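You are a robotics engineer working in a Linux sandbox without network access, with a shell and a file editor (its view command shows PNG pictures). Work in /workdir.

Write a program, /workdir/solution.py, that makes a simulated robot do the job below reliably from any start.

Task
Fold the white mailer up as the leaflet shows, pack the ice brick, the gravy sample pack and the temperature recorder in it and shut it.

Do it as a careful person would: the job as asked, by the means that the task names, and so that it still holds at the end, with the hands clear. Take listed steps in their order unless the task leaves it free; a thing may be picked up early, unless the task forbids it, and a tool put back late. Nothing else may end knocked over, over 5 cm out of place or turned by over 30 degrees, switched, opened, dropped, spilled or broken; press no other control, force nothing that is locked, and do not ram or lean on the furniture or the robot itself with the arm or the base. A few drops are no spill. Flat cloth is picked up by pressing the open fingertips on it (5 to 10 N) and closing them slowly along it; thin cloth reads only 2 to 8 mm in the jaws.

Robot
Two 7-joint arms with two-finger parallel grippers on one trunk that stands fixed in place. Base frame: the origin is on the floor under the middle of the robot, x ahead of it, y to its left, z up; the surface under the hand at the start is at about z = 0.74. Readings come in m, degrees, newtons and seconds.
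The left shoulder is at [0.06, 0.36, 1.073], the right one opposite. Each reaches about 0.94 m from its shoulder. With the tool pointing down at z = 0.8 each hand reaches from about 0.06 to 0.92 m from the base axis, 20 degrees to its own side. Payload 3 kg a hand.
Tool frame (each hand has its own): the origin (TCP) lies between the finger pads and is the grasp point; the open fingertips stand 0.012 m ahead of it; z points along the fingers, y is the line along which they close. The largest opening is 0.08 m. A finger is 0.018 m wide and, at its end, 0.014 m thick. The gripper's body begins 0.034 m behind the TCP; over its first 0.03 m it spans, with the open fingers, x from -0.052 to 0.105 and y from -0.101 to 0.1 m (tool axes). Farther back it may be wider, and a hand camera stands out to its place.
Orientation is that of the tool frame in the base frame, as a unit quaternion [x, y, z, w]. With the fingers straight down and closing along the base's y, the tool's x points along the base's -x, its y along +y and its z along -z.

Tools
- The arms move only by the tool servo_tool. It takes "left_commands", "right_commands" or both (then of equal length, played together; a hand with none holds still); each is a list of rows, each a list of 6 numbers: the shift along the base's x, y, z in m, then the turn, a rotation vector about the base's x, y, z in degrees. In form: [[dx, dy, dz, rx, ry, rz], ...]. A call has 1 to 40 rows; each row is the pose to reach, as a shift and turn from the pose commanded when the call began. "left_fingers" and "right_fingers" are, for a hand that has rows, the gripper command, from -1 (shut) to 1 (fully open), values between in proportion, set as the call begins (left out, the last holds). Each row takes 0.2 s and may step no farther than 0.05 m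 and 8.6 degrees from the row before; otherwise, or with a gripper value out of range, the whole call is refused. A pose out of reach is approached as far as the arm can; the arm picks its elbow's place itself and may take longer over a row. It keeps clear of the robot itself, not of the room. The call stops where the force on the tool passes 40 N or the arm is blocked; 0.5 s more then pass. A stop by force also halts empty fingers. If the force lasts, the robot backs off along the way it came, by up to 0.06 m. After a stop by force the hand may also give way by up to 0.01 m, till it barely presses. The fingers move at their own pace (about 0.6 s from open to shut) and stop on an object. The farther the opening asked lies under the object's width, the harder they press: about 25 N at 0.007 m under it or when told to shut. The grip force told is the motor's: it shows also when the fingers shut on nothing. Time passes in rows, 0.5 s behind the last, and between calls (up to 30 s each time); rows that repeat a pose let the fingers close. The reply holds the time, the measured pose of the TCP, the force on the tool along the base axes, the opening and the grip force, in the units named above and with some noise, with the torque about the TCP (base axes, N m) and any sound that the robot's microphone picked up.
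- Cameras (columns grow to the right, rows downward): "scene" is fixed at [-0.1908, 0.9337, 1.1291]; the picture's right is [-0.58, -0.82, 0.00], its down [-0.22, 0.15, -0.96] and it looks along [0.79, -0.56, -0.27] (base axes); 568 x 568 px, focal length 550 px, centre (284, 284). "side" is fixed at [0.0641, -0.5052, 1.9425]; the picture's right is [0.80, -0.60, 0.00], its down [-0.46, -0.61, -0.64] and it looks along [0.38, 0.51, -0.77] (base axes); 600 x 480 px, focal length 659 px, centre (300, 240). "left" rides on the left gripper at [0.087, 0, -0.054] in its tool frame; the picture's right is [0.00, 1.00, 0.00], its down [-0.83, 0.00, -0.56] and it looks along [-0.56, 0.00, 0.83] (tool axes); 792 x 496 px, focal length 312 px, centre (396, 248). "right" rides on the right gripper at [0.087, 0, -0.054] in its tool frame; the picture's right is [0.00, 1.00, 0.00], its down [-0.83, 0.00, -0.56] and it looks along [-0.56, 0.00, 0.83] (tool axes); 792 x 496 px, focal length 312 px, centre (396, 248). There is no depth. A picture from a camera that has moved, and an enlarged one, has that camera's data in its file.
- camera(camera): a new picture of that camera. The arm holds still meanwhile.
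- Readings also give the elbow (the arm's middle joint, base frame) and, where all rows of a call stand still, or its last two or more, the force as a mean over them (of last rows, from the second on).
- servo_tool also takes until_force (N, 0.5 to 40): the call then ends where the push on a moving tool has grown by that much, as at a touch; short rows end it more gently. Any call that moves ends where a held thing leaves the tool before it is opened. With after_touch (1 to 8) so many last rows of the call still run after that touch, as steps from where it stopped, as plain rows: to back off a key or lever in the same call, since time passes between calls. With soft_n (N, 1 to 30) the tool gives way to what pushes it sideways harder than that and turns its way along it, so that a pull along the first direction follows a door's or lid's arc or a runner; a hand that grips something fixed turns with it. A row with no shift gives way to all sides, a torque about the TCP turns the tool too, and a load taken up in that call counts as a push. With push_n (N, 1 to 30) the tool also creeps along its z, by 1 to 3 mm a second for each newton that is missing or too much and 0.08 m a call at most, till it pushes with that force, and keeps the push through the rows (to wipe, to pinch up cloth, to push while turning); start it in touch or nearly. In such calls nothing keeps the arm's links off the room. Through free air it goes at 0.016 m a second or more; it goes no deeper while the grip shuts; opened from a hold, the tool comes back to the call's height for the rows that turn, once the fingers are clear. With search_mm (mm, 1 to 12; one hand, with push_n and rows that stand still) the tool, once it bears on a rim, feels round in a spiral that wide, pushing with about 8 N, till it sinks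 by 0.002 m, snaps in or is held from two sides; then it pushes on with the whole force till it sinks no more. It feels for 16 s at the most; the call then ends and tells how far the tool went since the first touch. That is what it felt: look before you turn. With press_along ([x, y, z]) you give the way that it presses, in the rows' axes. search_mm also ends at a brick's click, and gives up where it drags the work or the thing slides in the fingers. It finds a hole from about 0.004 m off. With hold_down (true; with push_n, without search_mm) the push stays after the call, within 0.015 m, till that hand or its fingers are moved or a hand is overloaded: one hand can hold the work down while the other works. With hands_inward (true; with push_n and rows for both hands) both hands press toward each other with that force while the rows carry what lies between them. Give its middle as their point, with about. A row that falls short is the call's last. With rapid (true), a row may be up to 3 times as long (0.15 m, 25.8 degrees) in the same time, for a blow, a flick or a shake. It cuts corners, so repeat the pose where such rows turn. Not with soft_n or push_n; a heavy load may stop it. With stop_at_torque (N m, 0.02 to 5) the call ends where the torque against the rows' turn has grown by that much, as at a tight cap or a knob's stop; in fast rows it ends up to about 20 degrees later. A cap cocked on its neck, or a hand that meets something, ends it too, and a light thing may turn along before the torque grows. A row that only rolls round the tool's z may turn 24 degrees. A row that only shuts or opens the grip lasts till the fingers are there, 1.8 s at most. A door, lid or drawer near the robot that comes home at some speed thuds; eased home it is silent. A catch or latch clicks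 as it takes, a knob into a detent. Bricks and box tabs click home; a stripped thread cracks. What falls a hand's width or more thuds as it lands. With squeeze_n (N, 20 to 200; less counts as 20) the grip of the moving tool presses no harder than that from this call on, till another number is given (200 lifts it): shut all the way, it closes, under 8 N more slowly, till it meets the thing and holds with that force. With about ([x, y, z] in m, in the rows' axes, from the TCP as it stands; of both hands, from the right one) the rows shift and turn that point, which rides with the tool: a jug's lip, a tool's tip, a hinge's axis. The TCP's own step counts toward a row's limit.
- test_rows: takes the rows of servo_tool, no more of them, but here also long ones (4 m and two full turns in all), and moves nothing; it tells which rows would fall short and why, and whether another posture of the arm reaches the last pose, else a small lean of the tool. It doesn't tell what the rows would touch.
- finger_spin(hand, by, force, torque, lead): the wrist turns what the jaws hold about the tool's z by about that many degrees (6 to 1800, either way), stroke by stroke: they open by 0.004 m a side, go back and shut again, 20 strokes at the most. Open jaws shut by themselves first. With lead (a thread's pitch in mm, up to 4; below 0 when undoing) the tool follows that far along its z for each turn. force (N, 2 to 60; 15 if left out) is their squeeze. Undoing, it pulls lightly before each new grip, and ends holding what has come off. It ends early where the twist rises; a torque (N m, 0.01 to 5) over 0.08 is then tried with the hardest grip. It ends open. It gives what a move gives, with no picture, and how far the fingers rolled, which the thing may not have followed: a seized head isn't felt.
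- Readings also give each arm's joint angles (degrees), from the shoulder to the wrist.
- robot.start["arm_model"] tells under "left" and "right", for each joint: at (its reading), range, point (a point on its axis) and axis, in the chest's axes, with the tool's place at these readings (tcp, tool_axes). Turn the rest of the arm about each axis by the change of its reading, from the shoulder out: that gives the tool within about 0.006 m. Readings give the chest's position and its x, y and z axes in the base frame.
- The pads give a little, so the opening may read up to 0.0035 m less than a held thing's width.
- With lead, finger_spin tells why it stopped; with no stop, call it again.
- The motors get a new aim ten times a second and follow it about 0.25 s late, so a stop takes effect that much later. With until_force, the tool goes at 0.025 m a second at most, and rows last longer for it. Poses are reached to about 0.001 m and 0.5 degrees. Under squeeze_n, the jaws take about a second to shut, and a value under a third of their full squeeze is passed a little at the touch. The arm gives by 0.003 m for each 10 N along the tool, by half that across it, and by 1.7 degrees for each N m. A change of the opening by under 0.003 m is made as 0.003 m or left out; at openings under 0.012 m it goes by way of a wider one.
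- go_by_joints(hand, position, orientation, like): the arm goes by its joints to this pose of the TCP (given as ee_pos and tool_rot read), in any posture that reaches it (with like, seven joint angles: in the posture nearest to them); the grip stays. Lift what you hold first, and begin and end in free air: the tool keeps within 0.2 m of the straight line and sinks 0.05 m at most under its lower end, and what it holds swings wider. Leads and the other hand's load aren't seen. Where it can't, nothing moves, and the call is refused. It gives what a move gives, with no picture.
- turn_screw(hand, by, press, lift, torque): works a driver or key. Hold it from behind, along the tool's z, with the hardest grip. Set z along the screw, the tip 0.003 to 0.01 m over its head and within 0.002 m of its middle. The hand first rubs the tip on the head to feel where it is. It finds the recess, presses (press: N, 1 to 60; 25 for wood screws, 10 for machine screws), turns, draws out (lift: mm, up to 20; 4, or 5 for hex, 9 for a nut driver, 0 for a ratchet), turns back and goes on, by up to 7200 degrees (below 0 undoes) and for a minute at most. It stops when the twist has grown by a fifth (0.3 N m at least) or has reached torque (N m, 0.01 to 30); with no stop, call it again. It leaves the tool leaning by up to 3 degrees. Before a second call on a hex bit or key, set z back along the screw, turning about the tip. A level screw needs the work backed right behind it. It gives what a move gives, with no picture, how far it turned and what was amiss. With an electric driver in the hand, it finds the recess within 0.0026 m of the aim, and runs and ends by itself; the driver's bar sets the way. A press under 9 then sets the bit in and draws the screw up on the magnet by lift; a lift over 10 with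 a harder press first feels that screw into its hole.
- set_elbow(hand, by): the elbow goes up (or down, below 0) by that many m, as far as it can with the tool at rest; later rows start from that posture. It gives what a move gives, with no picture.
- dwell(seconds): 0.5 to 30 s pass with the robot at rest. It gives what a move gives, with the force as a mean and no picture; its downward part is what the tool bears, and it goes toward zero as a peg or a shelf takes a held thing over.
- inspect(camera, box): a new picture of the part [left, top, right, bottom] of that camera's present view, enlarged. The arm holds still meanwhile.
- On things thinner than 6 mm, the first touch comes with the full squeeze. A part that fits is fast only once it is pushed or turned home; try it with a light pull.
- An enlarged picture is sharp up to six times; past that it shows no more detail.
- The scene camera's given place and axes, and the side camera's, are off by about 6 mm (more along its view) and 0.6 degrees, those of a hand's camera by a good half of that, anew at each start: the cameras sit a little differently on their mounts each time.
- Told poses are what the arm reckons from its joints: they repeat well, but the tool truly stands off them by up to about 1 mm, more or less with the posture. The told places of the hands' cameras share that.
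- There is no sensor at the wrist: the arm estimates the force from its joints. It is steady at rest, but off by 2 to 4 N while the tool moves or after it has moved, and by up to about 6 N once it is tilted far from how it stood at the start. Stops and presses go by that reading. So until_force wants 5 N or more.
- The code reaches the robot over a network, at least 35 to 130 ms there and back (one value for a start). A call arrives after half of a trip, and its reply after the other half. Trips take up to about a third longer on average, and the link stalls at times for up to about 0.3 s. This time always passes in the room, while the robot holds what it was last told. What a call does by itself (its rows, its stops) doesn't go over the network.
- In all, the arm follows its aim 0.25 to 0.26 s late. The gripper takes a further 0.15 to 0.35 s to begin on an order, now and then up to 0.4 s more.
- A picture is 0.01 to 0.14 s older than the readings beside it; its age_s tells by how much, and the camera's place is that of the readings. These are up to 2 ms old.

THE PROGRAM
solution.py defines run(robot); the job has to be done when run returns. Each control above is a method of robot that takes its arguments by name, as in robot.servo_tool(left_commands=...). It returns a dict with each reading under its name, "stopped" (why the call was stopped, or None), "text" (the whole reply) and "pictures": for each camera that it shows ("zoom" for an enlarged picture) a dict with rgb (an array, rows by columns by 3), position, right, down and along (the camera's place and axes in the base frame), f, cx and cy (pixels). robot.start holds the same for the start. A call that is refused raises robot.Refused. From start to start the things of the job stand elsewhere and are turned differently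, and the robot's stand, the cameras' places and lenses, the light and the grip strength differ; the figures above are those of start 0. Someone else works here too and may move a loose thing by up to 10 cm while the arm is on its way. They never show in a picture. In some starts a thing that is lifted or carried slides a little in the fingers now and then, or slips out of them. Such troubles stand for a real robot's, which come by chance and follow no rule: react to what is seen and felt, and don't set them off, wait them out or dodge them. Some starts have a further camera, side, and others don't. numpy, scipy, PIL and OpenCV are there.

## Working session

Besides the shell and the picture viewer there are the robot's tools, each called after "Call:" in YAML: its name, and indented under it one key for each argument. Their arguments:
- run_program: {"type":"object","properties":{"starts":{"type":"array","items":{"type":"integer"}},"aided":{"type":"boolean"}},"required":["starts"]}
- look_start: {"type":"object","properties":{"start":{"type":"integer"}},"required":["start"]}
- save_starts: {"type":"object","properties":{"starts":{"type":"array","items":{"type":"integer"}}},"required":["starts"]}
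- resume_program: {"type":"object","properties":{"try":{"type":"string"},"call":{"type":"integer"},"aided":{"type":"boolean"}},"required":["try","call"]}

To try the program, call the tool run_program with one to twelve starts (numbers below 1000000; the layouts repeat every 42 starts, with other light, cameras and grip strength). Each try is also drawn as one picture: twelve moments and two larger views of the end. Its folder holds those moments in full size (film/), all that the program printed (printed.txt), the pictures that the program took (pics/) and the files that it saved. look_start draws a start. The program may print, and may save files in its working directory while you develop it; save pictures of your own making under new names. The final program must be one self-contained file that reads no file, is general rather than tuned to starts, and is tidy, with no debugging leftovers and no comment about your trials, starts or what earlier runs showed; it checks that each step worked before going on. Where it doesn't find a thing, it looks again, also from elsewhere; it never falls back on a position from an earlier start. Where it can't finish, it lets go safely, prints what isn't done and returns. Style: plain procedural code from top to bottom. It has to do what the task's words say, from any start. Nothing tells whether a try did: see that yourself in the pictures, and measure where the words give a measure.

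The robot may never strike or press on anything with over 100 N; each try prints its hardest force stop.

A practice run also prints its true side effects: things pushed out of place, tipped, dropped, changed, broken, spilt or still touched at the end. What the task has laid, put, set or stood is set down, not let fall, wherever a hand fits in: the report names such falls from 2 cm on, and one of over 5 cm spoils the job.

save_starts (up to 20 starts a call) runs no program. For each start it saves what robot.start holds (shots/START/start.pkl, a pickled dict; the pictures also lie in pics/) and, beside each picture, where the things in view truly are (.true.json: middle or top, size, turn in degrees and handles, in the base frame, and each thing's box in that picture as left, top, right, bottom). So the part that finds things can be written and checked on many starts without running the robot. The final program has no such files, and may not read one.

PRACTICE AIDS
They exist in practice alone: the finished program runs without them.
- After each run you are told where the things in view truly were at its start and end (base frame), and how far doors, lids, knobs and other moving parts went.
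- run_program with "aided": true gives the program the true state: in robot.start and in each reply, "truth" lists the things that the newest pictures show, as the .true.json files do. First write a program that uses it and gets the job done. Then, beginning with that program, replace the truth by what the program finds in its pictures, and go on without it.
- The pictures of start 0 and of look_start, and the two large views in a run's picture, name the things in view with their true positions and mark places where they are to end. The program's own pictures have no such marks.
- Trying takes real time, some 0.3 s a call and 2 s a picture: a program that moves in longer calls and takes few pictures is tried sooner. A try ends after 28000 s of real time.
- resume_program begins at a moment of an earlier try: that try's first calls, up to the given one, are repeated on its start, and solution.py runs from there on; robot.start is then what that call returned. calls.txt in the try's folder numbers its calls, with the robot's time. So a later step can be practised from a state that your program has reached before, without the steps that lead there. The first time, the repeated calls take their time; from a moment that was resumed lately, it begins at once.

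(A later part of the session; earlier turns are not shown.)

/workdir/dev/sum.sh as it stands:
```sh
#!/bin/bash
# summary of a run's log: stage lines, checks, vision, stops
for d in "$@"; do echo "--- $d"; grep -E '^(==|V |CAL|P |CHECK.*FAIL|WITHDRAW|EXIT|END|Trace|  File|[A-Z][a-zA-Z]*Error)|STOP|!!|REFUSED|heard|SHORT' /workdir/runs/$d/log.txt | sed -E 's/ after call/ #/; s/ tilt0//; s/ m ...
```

Call:
run_program:
  starts: [7,12,14,10,6,4]
  aided: true

```text
start 7: the program ran to its end; ended at 160 s after 72 calls; force stops 0; side effects: none; picture: runs/077_start7/film.png
truly, at the start (base frame, m): white mailer middle [0.543, 0.179, 0.741], turned 172.0 degrees; ice brick middle [0.464, -0.238, 0.748], turned -20.0 degrees; white mailer inside top [0.543, 0.175, 0.743], turned 172.0 degrees; gravy sample pack middle [0.641, -0.199, 0.748], turned 37.0 degrees; temperature recorder middle [0.754, -0.03, 0.748], turned -61.0 degrees; white mailer front wall middle [0.555, 0.271, 0.741], turned to 0.0 degrees (shut 90.0, open 0.0); white mailer left front ear middle [0.676, 0.254, 0.741], turned to -0.0 degrees (shut 90.0, open 0.0); white mailer left outer wall middle [0.675, 0.161, 0.741], turned to -0.0 degrees (shut 90.0, open 0.0); white mailer left wall top middle [0.712, 0.156, 0.741], turned to 0.0 degrees (shut 90.0, open 0.0); white mailer back wall middle [0.531, 0.086, 0.741], turned to -0.0 degrees (shut 90.0, open 0.0); white mailer right front ear middle [0.435, 0.286, 0.741], turned to -0.0 degrees (shut 90.0, open 0.0); white mailer left back ear middle [0.651, 0.072, 0.741], turned to 0.0 degrees (shut 90.0, open 0.0); white mailer left inner wall middle [0.749, 0.152, 0.741], turned to 0.0 degrees (shut 90.0, open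 0.0); white mailer right outer wall middle [0.411, 0.197, 0.741], turned to -0.0 degrees (shut 90.0, open 0.0); white mailer right wall top middle [0.374, 0.202, 0.741], turned to -0.0 degrees (shut 90.0, open 0.0); white mailer right back ear middle [0.411, 0.104, 0.741], turned to 0.0 degrees (shut 90.0, open 0.0)
truly, at the end (base frame, m): white mailer middle [0.543, 0.18, 0.742], turned 172.0 degrees; ice brick middle [0.405, -0.25, 0.748], turned 0.0 degrees; white mailer inside top [0.542, 0.176, 0.743], turned 172.0 degrees; gravy sample pack middle [0.543, -0.25, 0.748], turned 0.0 degrees; temperature recorder middle [0.684, -0.25, 0.748], turned 180.0 degrees; white mailer right back ear middle [0.41, 0.104, 0.742], turned to 0.0 degrees (shut 90.0, open 0.0); white mailer right front ear middle [0.432, 0.269, 0.771], turned to 0.0 degrees (shut 90.0, open 0.0); white mailer right lid wing middle [0.407, 0.011, 0.742], turned to 0.0 degrees (shut 90.0, open 0.0); white mailer right outer wall middle [0.411, 0.197, 0.742], turned to 0.0 degrees (shut 90.0, open 0.0); white mailer right wall top middle [0.373, 0.202, 0.742], turned to -0.0 degrees (shut 90.0, open 0.0); white mailer right inner wall middle [0.337, 0.207, 0.741], turned to -0.0 degrees (shut 90.0, open 0.0); white mailer front wall middle [0.553, 0.254, 0.772], turned to 63.0 degrees (shut 90.0, open 0.0); white mailer back wall middle [0.53, 0.087, 0.742], turned to 0.0 degrees (shut 90.0, open 0.0); white mailer lid middle [0.518, -0.004, 0.742], turned to -0.0 degrees (shut 90.0, open 0.0); white mailer tuck flap middle [0.507, -0.092, 0.742], turned to 0.0 degrees (shut 90.0, open 0.0); white mailer left front ear middle [0.673, 0.237, 0.771], turned to 0.0 degrees (shut 90.0, open 0.0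)
truly, parts that move: white mailer front wall turns from 90 (shut) to 0 (open) degrees: 0 at the start, 0 to 109.5 on the way, 63 at the end; white mailer left front ear turns from 90 (shut) to 0 (open) degrees: -0 at the start, -0 to -0 on the way, 0 at the end; white mailer left outer wall turns from 90 (shut) to 0 (open) degrees: -0 at the start, -0 to -0 on the way, 0 at the end; white mailer left wall top turns from 90 (shut) to 0 (open) degrees: 0 at the start, 0 to 0 on the way, -0 at the end; white mailer back wall turns from 90 (shut) to 0 (open) degrees: -0 at the start, -0 to -0 on the way, 0 at the end; white mailer right front ear turns from 90 (shut) to 0 (open) degrees: -0 at the start, -0 to -0 on the way, 0 at the end; white mailer left back ear turns from 90 (shut) to 0 (open) degrees: 0 at the start, 0 to 0 on the way, 0 at the end; white mailer left inner wall turns from 90 (shut) to 0 (open) degrees: 0 at the start, 0 to 0 on the way, 0 at the end

start 12: the program ran to its end; ended at 178 s after 73 calls; force stops 0; side effects: none; picture: runs/077_start12/film.png
truly, at the start (base frame, m): white mailer middle [0.608, 0.291, 0.741], turned -19.0 degrees; ice brick middle [0.527, -0.123, 0.748], turned 42.0 degrees; white mailer inside top [0.609, 0.295, 0.743], turned -19.0 degrees; gravy sample pack middle [0.632, 0.064, 0.748], turned 117.0 degrees; temperature recorder middle [0.743, 0.052, 0.748], turned 27.0 degrees; white mailer left wall top middle [0.446, 0.345, 0.741], turned to -0.0 degrees (shut 90.0, open 0.0); white mailer left outer wall middle [0.481, 0.333, 0.741], turned to -0.0 degrees (shut 90.0, open 0.0); white mailer left inner wall middle [0.41, 0.357, 0.741], turned to -0.0 degrees (shut 90.0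, open 0.0); white mailer left back ear middle [0.522, 0.417, 0.741], turned to 0.0 degrees (shut 90.0, open 0.0); white mailer left front ear middle [0.463, 0.242, 0.741], turned to -0.0 degrees (shut 90.0, open 0.0); white mailer left lid wing middle [0.56, 0.503, 0.741], turned to 0.0 degrees (shut 90.0, open 0.0); white mailer back wall middle [0.637, 0.38, 0.741], turned to -0.0 degrees (shut 90.0, open 0.0); white mailer front wall middle [0.578, 0.202, 0.741], turned to 0.0 degrees (shut 90.0, open 0.0); white mailer lid middle [0.667, 0.467, 0.741], turned to -0.0 degrees (shut 90.0, open 0.0); white mailer right back ear middle [0.752, 0.34, 0.741], turned to 0.0 degrees (shut 90.0, open 0.0); white mailer right outer wall middle [0.734, 0.248, 0.741], turned to -0.0 degrees (shut 90.0, open 0.0)
truly, at the end (base frame, m): white mailer middle [0.607, 0.292, 0.742], turned -18.0 degrees; ice brick middle [0.456, -0.25, 0.748], turned 0.0 degrees; white mailer inside top [0.609, 0.295, 0.743], turned -18.0 degrees; gravy sample pack middle [0.732, -0.252, 0.748], turned 0.0 degrees; temperature recorder middle [0.596, -0.246, 0.748], turned -1.0 degrees; white mailer right front ear middle [0.699, 0.182, 0.771], turned to -0.0 degrees (shut 90.0, open 0.0); white mailer front wall middle [0.584, 0.22, 0.772], turned to 61.5 degrees (shut 90.0, open 0.0); white mailer left back ear middle [0.521, 0.417, 0.742], turned to 0.0 degrees (shut 90.0, open 0.0); white mailer left wall top middle [0.445, 0.345, 0.742], turned to -0.0 degrees (shut 90.0, open 0.0); white mailer left outer wall middle [0.481, 0.333, 0.742], turned to 0.0 degrees (shut 90.0, open 0.0); white mailer left inner wall middle [0.41, 0.357, 0.742], turned to -0.0 degrees (shut 90.0, open 0.0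); white mailer left front ear middle [0.469, 0.258, 0.771], turned to 0.0 degrees (shut 90.0, open 0.0); white mailer left lid wing middle [0.558, 0.503, 0.742], turned to 0.0 degrees (shut 90.0, open 0.0); white mailer back wall middle [0.637, 0.38, 0.742], turned to 0.0 degrees (shut 90.0, open 0.0); white mailer right outer wall middle [0.734, 0.25, 0.742], turned to 0.0 degrees (shut 90.0, open 0.0); white mailer right wall top middle [0.77, 0.238, 0.742], turned to -0.0 degrees (shut 90.0, open 0.0)
truly, parts that move: white mailer left wall top turns from 90 (shut) to 0 (open) degrees: -0 at the start, -0 to -0 on the way, -0 at the end; white mailer left outer wall turns from 90 (shut) to 0 (open) degrees: -0 at the start, -0 to -0 on the way, 0 at the end; white mailer left inner wall turns from 90 (shut) to 0 (open) degrees: -0 at the start, -0 to -0 on the way, -0 at the end; white mailer left back ear turns from 90 (shut) to 0 (open) degrees: 0 at the start, 0 to 0 on the way, 0 at the end; white mailer left front ear turns from 90 (shut) to 0 (open) degrees: -0 at the start, -0 to -0 on the way, 0 at the end; white mailer left lid wing turns from 90 (shut) to 0 (open) degrees: 0 at the start, 0 to 0 on the way, 0 at the end; white mailer back wall turns from 90 (shut) to 0 (open) degrees: -0 at the start, -0 to -0 on the way, 0 at the end; white mailer front wall turns from 90 (shut) to 0 (open) degrees: 0 at the start, 0 to 107.1 on the way, 61.5 at the end

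start 14: the program ran to its end; ended at 178 s after 77 calls; force stops 0; side effects: none; picture: runs/077_start14/film.png
truly, at the start (base frame, m): white mailer middle [0.574, 0.244, 0.741], turned 19.0 degrees; ice brick middle [0.367, -0.027, 0.748], turned -167.0 degrees; white mailer inside top [0.573, 0.248, 0.743], turned 19.0 degrees; gravy sample pack middle [0.491, 0.004, 0.748], turned 164.0 degrees; temperature recorder middle [0.655, 0.025, 0.748], turned 20.0 degrees; white mailer back wall middle [0.544, 0.333, 0.741], turned to -0.0 degrees (shut 90.0, open 0.0); white mailer lid middle [0.515, 0.42, 0.741], turned to -0.0 degrees (shut 90.0, open 0.0); white mailer right back ear middle [0.66, 0.37, 0.741], turned to 0.0 degrees (shut 90.0, open 0.0); white mailer left back ear middle [0.43, 0.293, 0.741], turned to 0.0 degrees (shut 90.0, open 0.0); white mailer right outer wall middle [0.7, 0.286, 0.741], turned to -0.0 degrees (shut 90.0, open 0.0); white mailer right lid wing middle [0.622, 0.456, 0.741], turned to 0.0 degrees (shut 90.0, open 0.0); white mailer left lid wing middle [0.408, 0.384, 0.741], turned to 0.0 degrees (shut 90.0, open 0.0); white mailer left outer wall middle [0.448, 0.202, 0.741], turned to -0.0 degrees (shut 90.0, open 0.0); white mailer front wall middle [0.604, 0.156, 0.741], turned to 0.0 degrees (shut 90.0, open 0.0); white mailer right wall top middle [0.736, 0.298, 0.741], turned to 0.0 degrees (shut 90.0, open 0.0); white mailer left wall top middle [0.412, 0.19, 0.741], turned to 0.0 degrees (shut 90.0, open 0.0)
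truly, at the end (base frame, m): white mailer middle [0.574, 0.244, 0.741], turned 19.0 degrees; ice brick middle [0.376, -0.25, 0.748], turned 180.0 degrees; white mailer inside top [0.573, 0.248, 0.743], turned 19.0 degrees; gravy sample pack middle [0.52, -0.25, 0.748], turned 180.0 degrees; temperature recorder middle [0.657, -0.086, 0.748], turned 10.0 degrees; white mailer front wall middle [0.598, 0.173, 0.772], turned to 62.2 degrees (shut 90.0, open 0.0); white mailer left front ear middle [0.483, 0.134, 0.771], turned to 0.0 degrees (shut 90.0, open 0.0); white mailer lid middle [0.515, 0.419, 0.742], turned to -0.0 degrees (shut 90.0, open 0.0); white mailer left lid wing middle [0.408, 0.383, 0.742], turned to 0.0 degrees (shut 90.0, open 0.0); white mailer tuck flap middle [0.486, 0.503, 0.742], turned to 0.0 degrees (shut 90.0, open 0.0); white mailer back wall middle [0.544, 0.333, 0.742], turned to 0.0 degrees (shut 90.0, open 0.0); white mailer left back ear middle [0.43, 0.292, 0.742], turned to 0.0 degrees (shut 90.0, open 0.0); white mailer right front ear middle [0.713, 0.212, 0.771], turned to 0.0 degrees (shut 90.0, open 0.0); white mailer right lid wing middle [0.621, 0.456, 0.742], turned to -0.0 degrees (shut 90.0, open 0.0); white mailer left outer wall middle [0.448, 0.201, 0.742], turned to 0.0 degrees (shut 90.0, open 0.0); white mailer right back ear middle [0.659, 0.37, 0.742], turned to 0.0 degrees (shut 90.0, open 0.0)
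truly, parts that move: white mailer back wall turns from 90 (shut) to 0 (open) degrees: -0 at the start, -0 to -0 on the way, 0 at the end; white mailer lid turns from 90 (shut) to 0 (open) degrees: -0 at the start, -0 to -0 on the way, -0 at the end; white mailer right back ear turns from 90 (shut) to 0 (open) degrees: 0 at the start, 0 to 0 on the way, 0 at the end; white mailer left back ear turns from 90 (shut) to 0 (open) degrees: 0 at the start, 0 to 0 on the way, 0 at the end; white mailer right outer wall turns from 90 (shut) to 0 (open) degrees: -0 at the start, -0 to -0 on the way, 0 at the end; white mailer right lid wing turns from 90 (shut) to 0 (open) degrees: 0 at the start, 0 to 0 on the way, -0 at the end; white mailer left lid wing turns from 90 (shut) to 0 (open) degrees: 0 at the start, 0 to 0 on the way, 0 at the end; white mailer left outer wall turns from 90 (shut) to 0 (open) degrees: -0 at the start, -0 to -0 on the way, 0 at the end
Setback: the temperature recorder is not in the fingers

start 10: the program ran to its end; ended at 175 s after 74 calls; force stops 0; side effects: none; picture: runs/077_start10/film.png
truly, at the start (base frame, m): white mailer middle [0.626, 0.175, 0.741], turned -52.0 degrees; ice brick middle [0.56, -0.026, 0.748], turned 167.0 degrees; white mailer inside top [0.629, 0.177, 0.743], turned -52.0 degrees; gravy sample pack middle [0.547, -0.136, 0.748], turned 18.0 degrees; temperature recorder middle [0.837, -0.057, 0.748], turned 33.0 degrees; white mailer left back ear middle [0.625, 0.327, 0.741], turned to 0.0 degrees (shut 90.0, open 0.0); white mailer left outer wall middle [0.545, 0.28, 0.741], turned to -0.0 degrees (shut 90.0, open 0.0); white mailer left wall top middle [0.522, 0.31, 0.741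], turned to 0.0 degrees (shut 90.0, open 0.0); white mailer left lid wing middle [0.704, 0.378, 0.741], turned to 0.0 degrees (shut 90.0, open 0.0); white mailer back wall middle [0.7, 0.232, 0.741], turned to -0.0 degrees (shut 90.0, open 0.0); white mailer left inner wall middle [0.499, 0.339, 0.741], turned to 0.0 degrees (shut 90.0, open 0.0); white mailer lid middle [0.773, 0.288, 0.741], turned to -0.0 degrees (shut 90.0, open 0.0); white mailer left front ear middle [0.479, 0.214, 0.741], turned to -0.0 degrees (shut 90.0, open 0.0); white mailer front wall middle [0.553, 0.118, 0.741], turned to 0.0 degrees (shut 90.0, open 0.0); white mailer tuck flap middle [0.843, 0.342, 0.741], turned to -0.0 degrees (shut 90.0, open 0.0); white mailer right back ear middle [0.773, 0.135, 0.741], turned to 0.0 degrees (shut 90.0, open 0.0)
truly, at the end (base frame, m): white mailer middle [0.625, 0.175, 0.742], turned -52.0 degrees; ice brick middle [0.779, -0.25, 0.748], turned 180.0 degrees; white mailer inside top [0.628, 0.177, 0.743], turned -52.0 degrees; gravy sample pack middle [0.502, -0.25, 0.748], turned 0.0 degrees; temperature recorder middle [0.646, -0.25, 0.748], turned 0.0 degrees; white mailer right front ear middle [0.641, 0.033, 0.771], turned to 0.0 degrees (shut 90.0, open 0.0); white mailer front wall middle [0.566, 0.128, 0.772], turned to 61.7 degrees (shut 90.0, open 0.0); white mailer left inner wall middle [0.497, 0.339, 0.742], turned to -0.0 degrees (shut 90.0, open 0.0); white mailer right outer wall middle [0.707, 0.07, 0.742], turned to 0.0 degrees (shut 90.0, open 0.0); white mailer right wall top middle [0.73, 0.04, 0.742], turned to -0.0 degrees (shut 90.0, open 0.0); white mailer right inner wall middle [0.753, 0.01, 0.742], turned to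 -0.0 degrees (shut 90.0, open 0.0); white mailer left wall top middle [0.52, 0.309, 0.742], turned to -0.0 degrees (shut 90.0, open 0.0); white mailer left front ear middle [0.492, 0.224, 0.771], turned to 0.0 degrees (shut 90.0, open 0.0); white mailer left outer wall middle [0.543, 0.279, 0.742], turned to 0.0 degrees (shut 90.0, open 0.0); white mailer left back ear middle [0.623, 0.327, 0.742], turned to 0.0 degrees (shut 90.0, open 0.0); white mailer right back ear middle [0.773, 0.136, 0.742], turned to 0.0 degrees (shut 90.0, open 0.0)
truly, parts that move: white mailer left back ear turns from 90 (shut) to 0 (open) degrees: 0 at the start, 0 to 0 on the way, 0 at the end; white mailer left outer wall turns from 90 (shut) to 0 (open) degrees: -0 at the start, -0 to -0 on the way, 0 at the end; white mailer left wall top turns from 90 (shut) to 0 (open) degrees: 0 at the start, 0 to 0 on the way, -0 at the end; white mailer left lid wing turns from 90 (shut) to 0 (open) degrees: 0 at the start, 0 to 0 on the way, 0 at the end; white mailer back wall turns from 90 (shut) to 0 (open) degrees: -0 at the start, -0 to -0 on the way, 0 at the end; white mailer left inner wall turns from 90 (shut) to 0 (open) degrees: 0 at the start, 0 to 0 on the way, -0 at the end; white mailer lid turns from 90 (shut) to 0 (open) degrees: -0 at the start, -0 to -0 on the way, -0 at the end; white mailer left front ear turns from 90 (shut) to 0 (open) degrees: -0 at the start, -0 to -0 on the way, 0 at the end

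start 6: the program ran to its end; ended at 163 s after 78 calls; force stops 0; side effects: none; picture: runs/077_start6/film.png
truly, at the start (base frame, m): white mailer middle [0.548, 0.261, 0.741], turned -130.0 degrees; ice brick middle [0.489, -0.002, 0.748], turned 37.0 degrees; white mailer inside top [0.551, 0.258, 0.743], turned -130.0 degrees; gravy sample pack middle [0.466, -0.153, 0.748], turned 33.0 degrees; temperature recorder middle [0.707, -0.08, 0.748], turned 12.0 degrees; white mailer back wall middle [0.619, 0.201, 0.741], turned to -0.0 degrees (shut 90.0, open 0.0); white mailer front wall middle [0.476, 0.321, 0.741], turned to 0.0 degrees (shut 90.0, open 0.0); white mailer left outer wall middle [0.633, 0.363, 0.741], turned to -0.0 degrees (shut 90.0, open 0.0); white mailer left back ear middle [0.696, 0.294, 0.741], turned to 0.0 degrees (shut 90.0, open 0.0); white mailer left front ear middle [0.556, 0.413, 0.741], turned to -0.0 degrees (shut 90.0, open 0.0); white mailer left wall top middle [0.658, 0.391, 0.741], turned to 0.0 degrees (shut 90.0, open 0.0); white mailer right outer wall middle [0.462, 0.159, 0.741], turned to -0.0 degrees (shut 90.0, open 0.0); white mailer left inner wall middle [0.682, 0.42, 0.741], turned to 0.0 degrees (shut 90.0, open 0.0); white mailer right back ear middle [0.54, 0.109, 0.741], turned to 0.0 degrees (shut 90.0, open 0.0); white mailer right front ear middle [0.399, 0.228, 0.741], turned to -0.0 degrees (shut 90.0, open 0.0); white mailer lid middle [0.689, 0.141, 0.741], turned to -0.0 degrees (shut 90.0, open 0.0)
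truly, at the end (base frame, m): white mailer middle [0.546, 0.261, 0.741], turned -130.0 degrees; ice brick middle [0.684, -0.25, 0.748], turned 0.0 degrees; white mailer inside top [0.549, 0.258, 0.743], turned -130.0 degrees; gravy sample pack middle [0.404, -0.251, 0.748], turned 0.0 degrees; temperature recorder middle [0.543, -0.25, 0.748], turned 0.0 degrees; white mailer back wall middle [0.617, 0.2, 0.742], turned to 0.0 degrees (shut 90.0, open 0.0); white mailer left front ear middle [0.566, 0.402, 0.771], turned to 0.0 degrees (shut 90.0, open 0.0); white mailer front wall middle [0.488, 0.309, 0.772], turned to 61.7 degrees (shut 90.0, open 0.0); white mailer lid middle [0.688, 0.141, 0.742], turned to -0.0 degrees (shut 90.0, open 0.0); white mailer right back ear middle [0.538, 0.109, 0.742], turned to 0.0 degrees (shut 90.0, open 0.0); white mailer left back ear middle [0.694, 0.294, 0.742], turned to 0.0 degrees (shut 90.0, open 0.0); white mailer right lid wing middle [0.615, 0.055, 0.742], turned to 0.0 degrees (shut 90.0, open 0.0); white mailer left lid wing middle [0.76, 0.228, 0.742], turned to -0.0 degrees (shut 90.0, open 0.0); white mailer right outer wall middle [0.46, 0.159, 0.742], turned to 0.0 degrees (shut 90.0, open 0.0); white mailer right front ear middle [0.41, 0.216, 0.771], turned to 0.0 degrees (shut 90.0, open 0.0); white mailer left outer wall middle [0.631, 0.363, 0.742], turned to 0.0 degrees (shut 90.0, open 0.0)
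truly, parts that move: white mailer back wall turns from 90 (shut) to 0 (open) degrees: -0 at the start, -0 to -0 on the way, 0 at the end; white mailer front wall turns from 90 (shut) to 0 (open) degrees: 0 at the start, 0 to 107.6 on the way, 61.7 at the end; white mailer left outer wall turns from 90 (shut) to 0 (open) degrees: -0 at the start, -0 to -0 on the way, 0 at the end; white mailer left back ear turns from 90 (shut) to 0 (open) degrees: 0 at the start, 0 to 0 on the way, 0 at the end; white mailer left front ear turns from 90 (shut) to 0 (open) degrees: -0 at the start, -0 to -0 on the way, 0 at the end; white mailer left wall top turns from 90 (shut) to 0 (open) degrees: 0 at the start, 0 to 0 on the way, -0 at the end; white mailer right outer wall turns from 90 (shut) to 0 (open) degrees: -0 at the start, -0 to -0 on the way, 0 at the end; white mailer left inner wall turns from 90 (shut) to 0 (open) degrees: 0 at the start, 0 to 0 on the way, 0 at the end
Setback: the right hand cannot get there

start 4: the program ran to its end; ended at 186 s after 85 calls; force stops 0; side effects: none; picture: runs/077_start4/film.png
truly, at the start (base frame, m): white mailer middle [0.382, 0.284, 0.741], turned -72.0 degrees; ice brick middle [0.665, -0.132, 0.748], turned 112.0 degrees; white mailer inside top [0.386, 0.285, 0.743], turned -72.0 degrees; gravy sample pack middle [0.471, -0.058, 0.748], turned 14.0 degrees; temperature recorder middle [0.328, -0.091, 0.748], turned 66.0 degrees; white mailer back wall middle [0.471, 0.313, 0.741], turned to -0.0 degrees (shut 90.0, open 0.0); white mailer left outer wall middle [0.34, 0.41, 0.741], turned to -0.0 degrees (shut 90.0, open 0.0); white mailer left back ear middle [0.431, 0.428, 0.741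], turned to 0.0 degrees (shut 90.0, open 0.0); white mailer left wall top middle [0.328, 0.446, 0.741], turned to 0.0 degrees (shut 90.0, open 0.0); white mailer front wall middle [0.293, 0.255, 0.741], turned to 0.0 degrees (shut 90.0, open 0.0); white mailer left front ear middle [0.256, 0.37, 0.741], turned to -0.0 degrees (shut 90.0, open 0.0); white mailer lid middle [0.558, 0.342, 0.741], turned to -0.0 degrees (shut 90.0, open 0.0); white mailer left lid wing middle [0.523, 0.449, 0.741], turned to 0.0 degrees (shut 90.0, open 0.0); white mailer left inner wall middle [0.317, 0.482, 0.741], turned to 0.0 degrees (shut 90.0, open 0.0); white mailer right back ear middle [0.507, 0.197, 0.741], turned to 0.0 degrees (shut 90.0, open 0.0); white mailer right outer wall middle [0.423, 0.157, 0.741], turned to -0.0 degrees (shut 90.0, open 0.0)
truly, at the end (base frame, m): white mailer middle [0.382, 0.284, 0.741], turned -72.0 degrees; ice brick middle [0.382, -0.25, 0.748], turned 0.0 degrees; white mailer inside top [0.385, 0.285, 0.743], turned -72.0 degrees; gravy sample pack middle [0.662, -0.249, 0.748], turned 0.0 degrees; temperature recorder middle [0.521, -0.25, 0.748], turned 0.0 degrees; white mailer right front ear middle [0.349, 0.145, 0.771], turned to 0.0 degrees (shut 90.0, open 0.0); white mailer right wall top middle [0.435, 0.121, 0.742], turned to -0.0 degrees (shut 90.0, open 0.0); white mailer left back ear middle [0.431, 0.428, 0.742], turned to 0.0 degrees (shut 90.0, open 0.0); white mailer right outer wall middle [0.423, 0.157, 0.742], turned to 0.0 degrees (shut 90.0, open 0.0); white mailer right inner wall middle [0.447, 0.086, 0.742], turned to -0.0 degrees (shut 90.0, open 0.0); white mailer left lid wing middle [0.523, 0.449, 0.742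], turned to -0.0 degrees (shut 90.0, open 0.0); white mailer back wall middle [0.471, 0.313, 0.742], turned to 0.0 degrees (shut 90.0, open 0.0); white mailer front wall middle [0.31, 0.26, 0.772], turned to 62.3 degrees (shut 90.0, open 0.0); white mailer lid middle [0.558, 0.342, 0.742], turned to -0.0 degrees (shut 90.0, open 0.0); white mailer left outer wall middle [0.34, 0.41, 0.742], turned to 0.0 degrees (shut 90.0, open 0.0); white mailer right back ear middle [0.507, 0.197, 0.742], turned to 0.0 degrees (shut 90.0, open 0.0)
truly, parts that move: white mailer back wall turns from 90 (shut) to 0 (open) degrees: -0 at the start, -0 to -0 on the way, 0 at the end; white mailer left outer wall turns from 90 (shut) to 0 (open) degrees: -0 at the start, -0 to -0 on the way, 0 at the end; white mailer left back ear turns from 90 (shut) to 0 (open) degrees: 0 at the start, 0 to 0 on the way, 0 at the end; white mailer left wall top turns from 90 (shut) to 0 (open) degrees: 0 at the start, 0 to 0 on the way, -0 at the end; white mailer front wall turns from 90 (shut) to 0 (open) degrees: 0 at the start, 0 to 108.4 on the way, 62.3 at the end; white mailer left front ear turns from 90 (shut) to 0 (open) degrees: -0 at the start, -0 to -0 on the way, -0 at the end; white mailer lid turns from 90 (shut) to 0 (open) degrees: -0 at the start, -0 to -0 on the way, -0 at the end; white mailer left lid wing turns from 90 (shut) to 0 (open) degrees: 0 at the start, 0 to 0 on the way, -0 at the end
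```

```bash
cd /workdir; ls runs | tail -6; W=190 dev/sum.sh $(ls runs | tail -6)
```

```text
077_start10
077_start12
077_start14
077_start4
077_start6
077_start7
--- 077_start10
== 0 survey () # 0 t=0.0
V r ok a0.98/270 at[627.5 172. 38.1] err[1.5 -3. 0.1]
CAL True [626.8 174.2  37.8] [ 0.8 -0.8 -0.2] {'left': [-4.61, -0.52, -4.34, -0.15, -0.08, -0.15], 'right': [-0.84, 2.42, -1.21, -0.38, -0.15, -0.2]} 0.99 table [ 428. -464.] leaflet [876. 5
== 1 clear_table () # 12 t=26.5
 #30 72s servo set_down:826<move_aside:855 r9 m[-246.7 -345.5 25.9] F[0. -0.2 2.1] g34.8/32 STOP stopped in row 9 (right hand): the force on the tool changed by as much as was asked; the com
== 2 raise_front () # 42 t=92.8
V r ok a0.99/281 at[626.9 174.2 37.8] err[0.9 -0.8 -0.2]
V r ok a0.94/70 at[626.5 174.6 37.8] err[0.5 -0.4 -0.2]
V r ok a1.00/278 at[625.7 173.7 38. ] err[0.7 -1.3 -0. ] front=61/62
EXIT
END 174.6 74
--- 077_start12
== 0 survey () # 0 t=0.0
V r ok a0.98/245 at[600.7 290.8 71.8] err[-7.3 -0.2 0.8]
CAL True [608.4 291.3  71. ] [0.4 0.3 0. ] {'left': [-0.6, -0.3, 8.65, -0.21, 0.94, -0.28], 'right': [-0.39, 2.51, -5.67, -0.01, 0.53, -0.69]} 0.99 table [ 380. -464.] leaflet [788. 360.]
== 1 clear_table () # 12 t=33.1
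 #20 53s servo set_down:826<move_aside:855 r7 m[-561.3 -30.9 21.3] F[-1.7 0.7 -0.7] g51.5/26 STOP stopped in row 7 (right hand): the force on the tool changed by as much as was asked; the co
 #30 72s servo set_down:826<move_aside:855 r8 m[-516. -163.4 22.7] F[-1.5 -1.7 1.2] g35.2/26 STOP stopped in row 8 (right hand): the force on the tool changed by as much as was asked; the co
== 2 raise_front () # 42 t=99.5
V r ok a0.99/284 at[608.2 291.4 71.1] err[0.2 0.4 0.1]
V r ok a0.92/75 at[608.5 292. 71.2] err[0.5 1. 0.2]
V r ok a1.00/253 at[607.7 291.9 71.4] err[0.7 -0.1 -0.6] front=61/62
EXIT
END 178.1 73
--- 077_start14
== 0 survey () # 0 t=0.0
V r ok a0.99/254 at[576.4 242.6 108.6] err[2.4 -1.4 -0.4]
CAL True [574.5 242.8 108.7] [ 0.5 -1.2 -0.3] {'left': [-0.66, -4.17, 6.93, 0.01, -0.18, -0.08], 'right': [0.98, -1.94, -0.8, 0.09, 0.04, 0.11]} 0.99 table [ 304. -464.] leaflet [776. 424.]
== 1 clear_table () # 12 t=26.9
 #39 88s servo move_aside:852<clear_table:863 r10 m[-412.6 50.4 48. ] F[-1.6 0.7 -1. ] g28.3/0 STOP stopped in row 7 (right hand): the held thing left the tool; the commanded pose is now the
WITHDRAW Setback('the temperature recorder is not in the fingers')
== 2 raise_front () # 45 t=100.1
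V r ok a0.99/295 at[574.2 242.7 108.7] err[0.2 -1.3 -0.3]
V r ok a0.95/84 at[574.8 243. 108.8] err[0.8 -1. -0.2]
V r ok a1.00/275 at[574.2 243. 108.8] err[0.2 -1. -0.2] front=62/62
EXIT
END 177.4 77
--- 077_start4
== 0 survey () # 0 t=0.0
V r ok a1.00/187 at[384.5 290.1 18.4] err[2.5 6.1 0.4]
CAL True [381.  283.3  18.5] [-1.  -0.7  0.5] {'left': [-4.33, 1.96, -6.9, -0.06, -0.37, 0.24], 'right': [-3.38, -8.55, -1.17, 0.42, 0.24, -0.11]} 0.99 table [ 300. -488.] leaflet [708. 372.
== 1 clear_table () # 19 t=41.3
== 2 raise_front () # 49 t=97.4
V r ok a0.99/316 at[381.3 282.8 18.4] err[-0.7 -1.2 0.4]
V r ok a0.77/108 at[378.3 280.8 18.5] err[-3.7 -3.2 0.5]
V r ok a0.99/308 at[381.5 283.6 18.4] err[-0.5 -0.4 0.4] front=62/62
EXIT
END 186.1 85
--- 077_start6
== 0 survey () # 0 t=0.0
V r ok a0.99/315 at[546.6 260.1 -39.7] err[-1.4 -0.9 0.3]
CAL True [547.6 260.5 -40.2] [-0.4 -0.5 -0.2] {'left': [-1.69, 0.13, 2.21, -0.37, 0.27, 0.03], 'right': [2.61, -1.96, 4.26, -0.22, 0.05, -0.56]} 0.99 table [ 328. -492.] leaflet [768. 364.]
== 1 clear_table () # 12 t=26.9
 #20 51s servo set_down:826<move_aside:855 r7 m[220. -483.3 20.6] F[-0.8 -0.2 1.5] g51.4/25 STOP stopped in row 7 (right hand): the force on the tool changed by as much as was asked; the com
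== 2 raise_front () # 42 t=88.8
V r ok a0.99/316 at[547.5 260.6 -40.2] err[-0.5 -0.4 -0.2]
V l ok a0.94/77 at[546.2 260.2 -40.2] err[-1.8 -0.8 -0.2]
 #68 152s servo go_home:351<lift_front:1126 r20 m[87.7 -2. 249.5] F[-1.5 0.7 0.5] g79.6/0 !! right hand out of reach, approached as far as the arm can: row 1 (row 1: the arm is stretched; sh
WITHDRAW OutOfReach('the right hand cannot get there')
 #72 157s servo withdraw:409<withdraw:1612 r3 m[89.9 -3.4 255.7] F[-0.2 -0.6 -0.3] g79.6/0 !! right hand out of reach, approached as far as the arm can: row 1 (row 1: the arm is stretched; s
 #74 160s servo withdraw:409<withdraw:1612 r3 m[93.8 -5.8 265.6] F[-1.1 -1.3 0.2] g79.6/0 !! right hand out of reach, approached as far as the arm can: row 2 (row 2: the arm is stretched; sh
 #76 162s servo withdraw:409<withdraw:1612 r2 m[95.2 -6.6 270.9] F[-1.7 -0.9 0.3] g79.6/0 !! right hand out of reach, approached as far as the arm can: row 1 (row 1: the arm is stretched; sh
 #77 163s servo look:642<front_is_up:1131 r14 m[95.5 -8.7 279.7] F[-0.7 0.1 0.7] g79.6/0 !! right hand out of reach, approached as far as the arm can: row 1 (row 1: the arm is stretched; sho
V r ok a0.99/182 at[545.2 261.4 -40.1] err[-0.8 0.4 -0.1] front=60/62
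EXIT
END 163.2 78
--- 077_start7
== 0 survey () # 0 t=0.0
V r ok a0.99/300 at[542.3 181.8 -97.2] err[-0.7 2.8 0.8]
CAL True [543.  179.4 -97.6] [-0.   0.4  0.4] {'left': [-1.9, -1.79, 0.62, -0.38, -0.08, -0.12], 'right': [-1.57, 1.05, 0.55, -0.23, 0.13, -0.24]} 0.99 table [ 328. -484.] leaflet [748. 360.
== 1 clear_table () # 12 t=24.7
 #20 50s servo set_down:826<move_aside:855 r7 m[444. -81.6 25.1] F[1.8 0.6 0.3] g51.2/23 STOP stopped in row 7 (right hand): the force on the tool changed by as much as was asked; the comman
 #30 66s servo set_down:826<move_aside:855 r7 m[425.3 56.2 20.7] F[0.9 0.6 -0.9] g51.5/24 STOP stopped in row 7 (right hand): the force on the tool changed by as much as was asked; the comma
== 2 raise_front () # 42 t=88.4
V r ok a0.99/315 at[542.9 179.3 -97.6] err[-0.1 0.3 0.4]
V l ok a0.96/82 at[542.4 180. -97.6] err[-0.6 1. 0.4]
V r ok a0.99/311 at[543.2 179.9 -97.6] err[0.2 -0.1 0.4] front=62/63
EXIT
END 159.8 72
```

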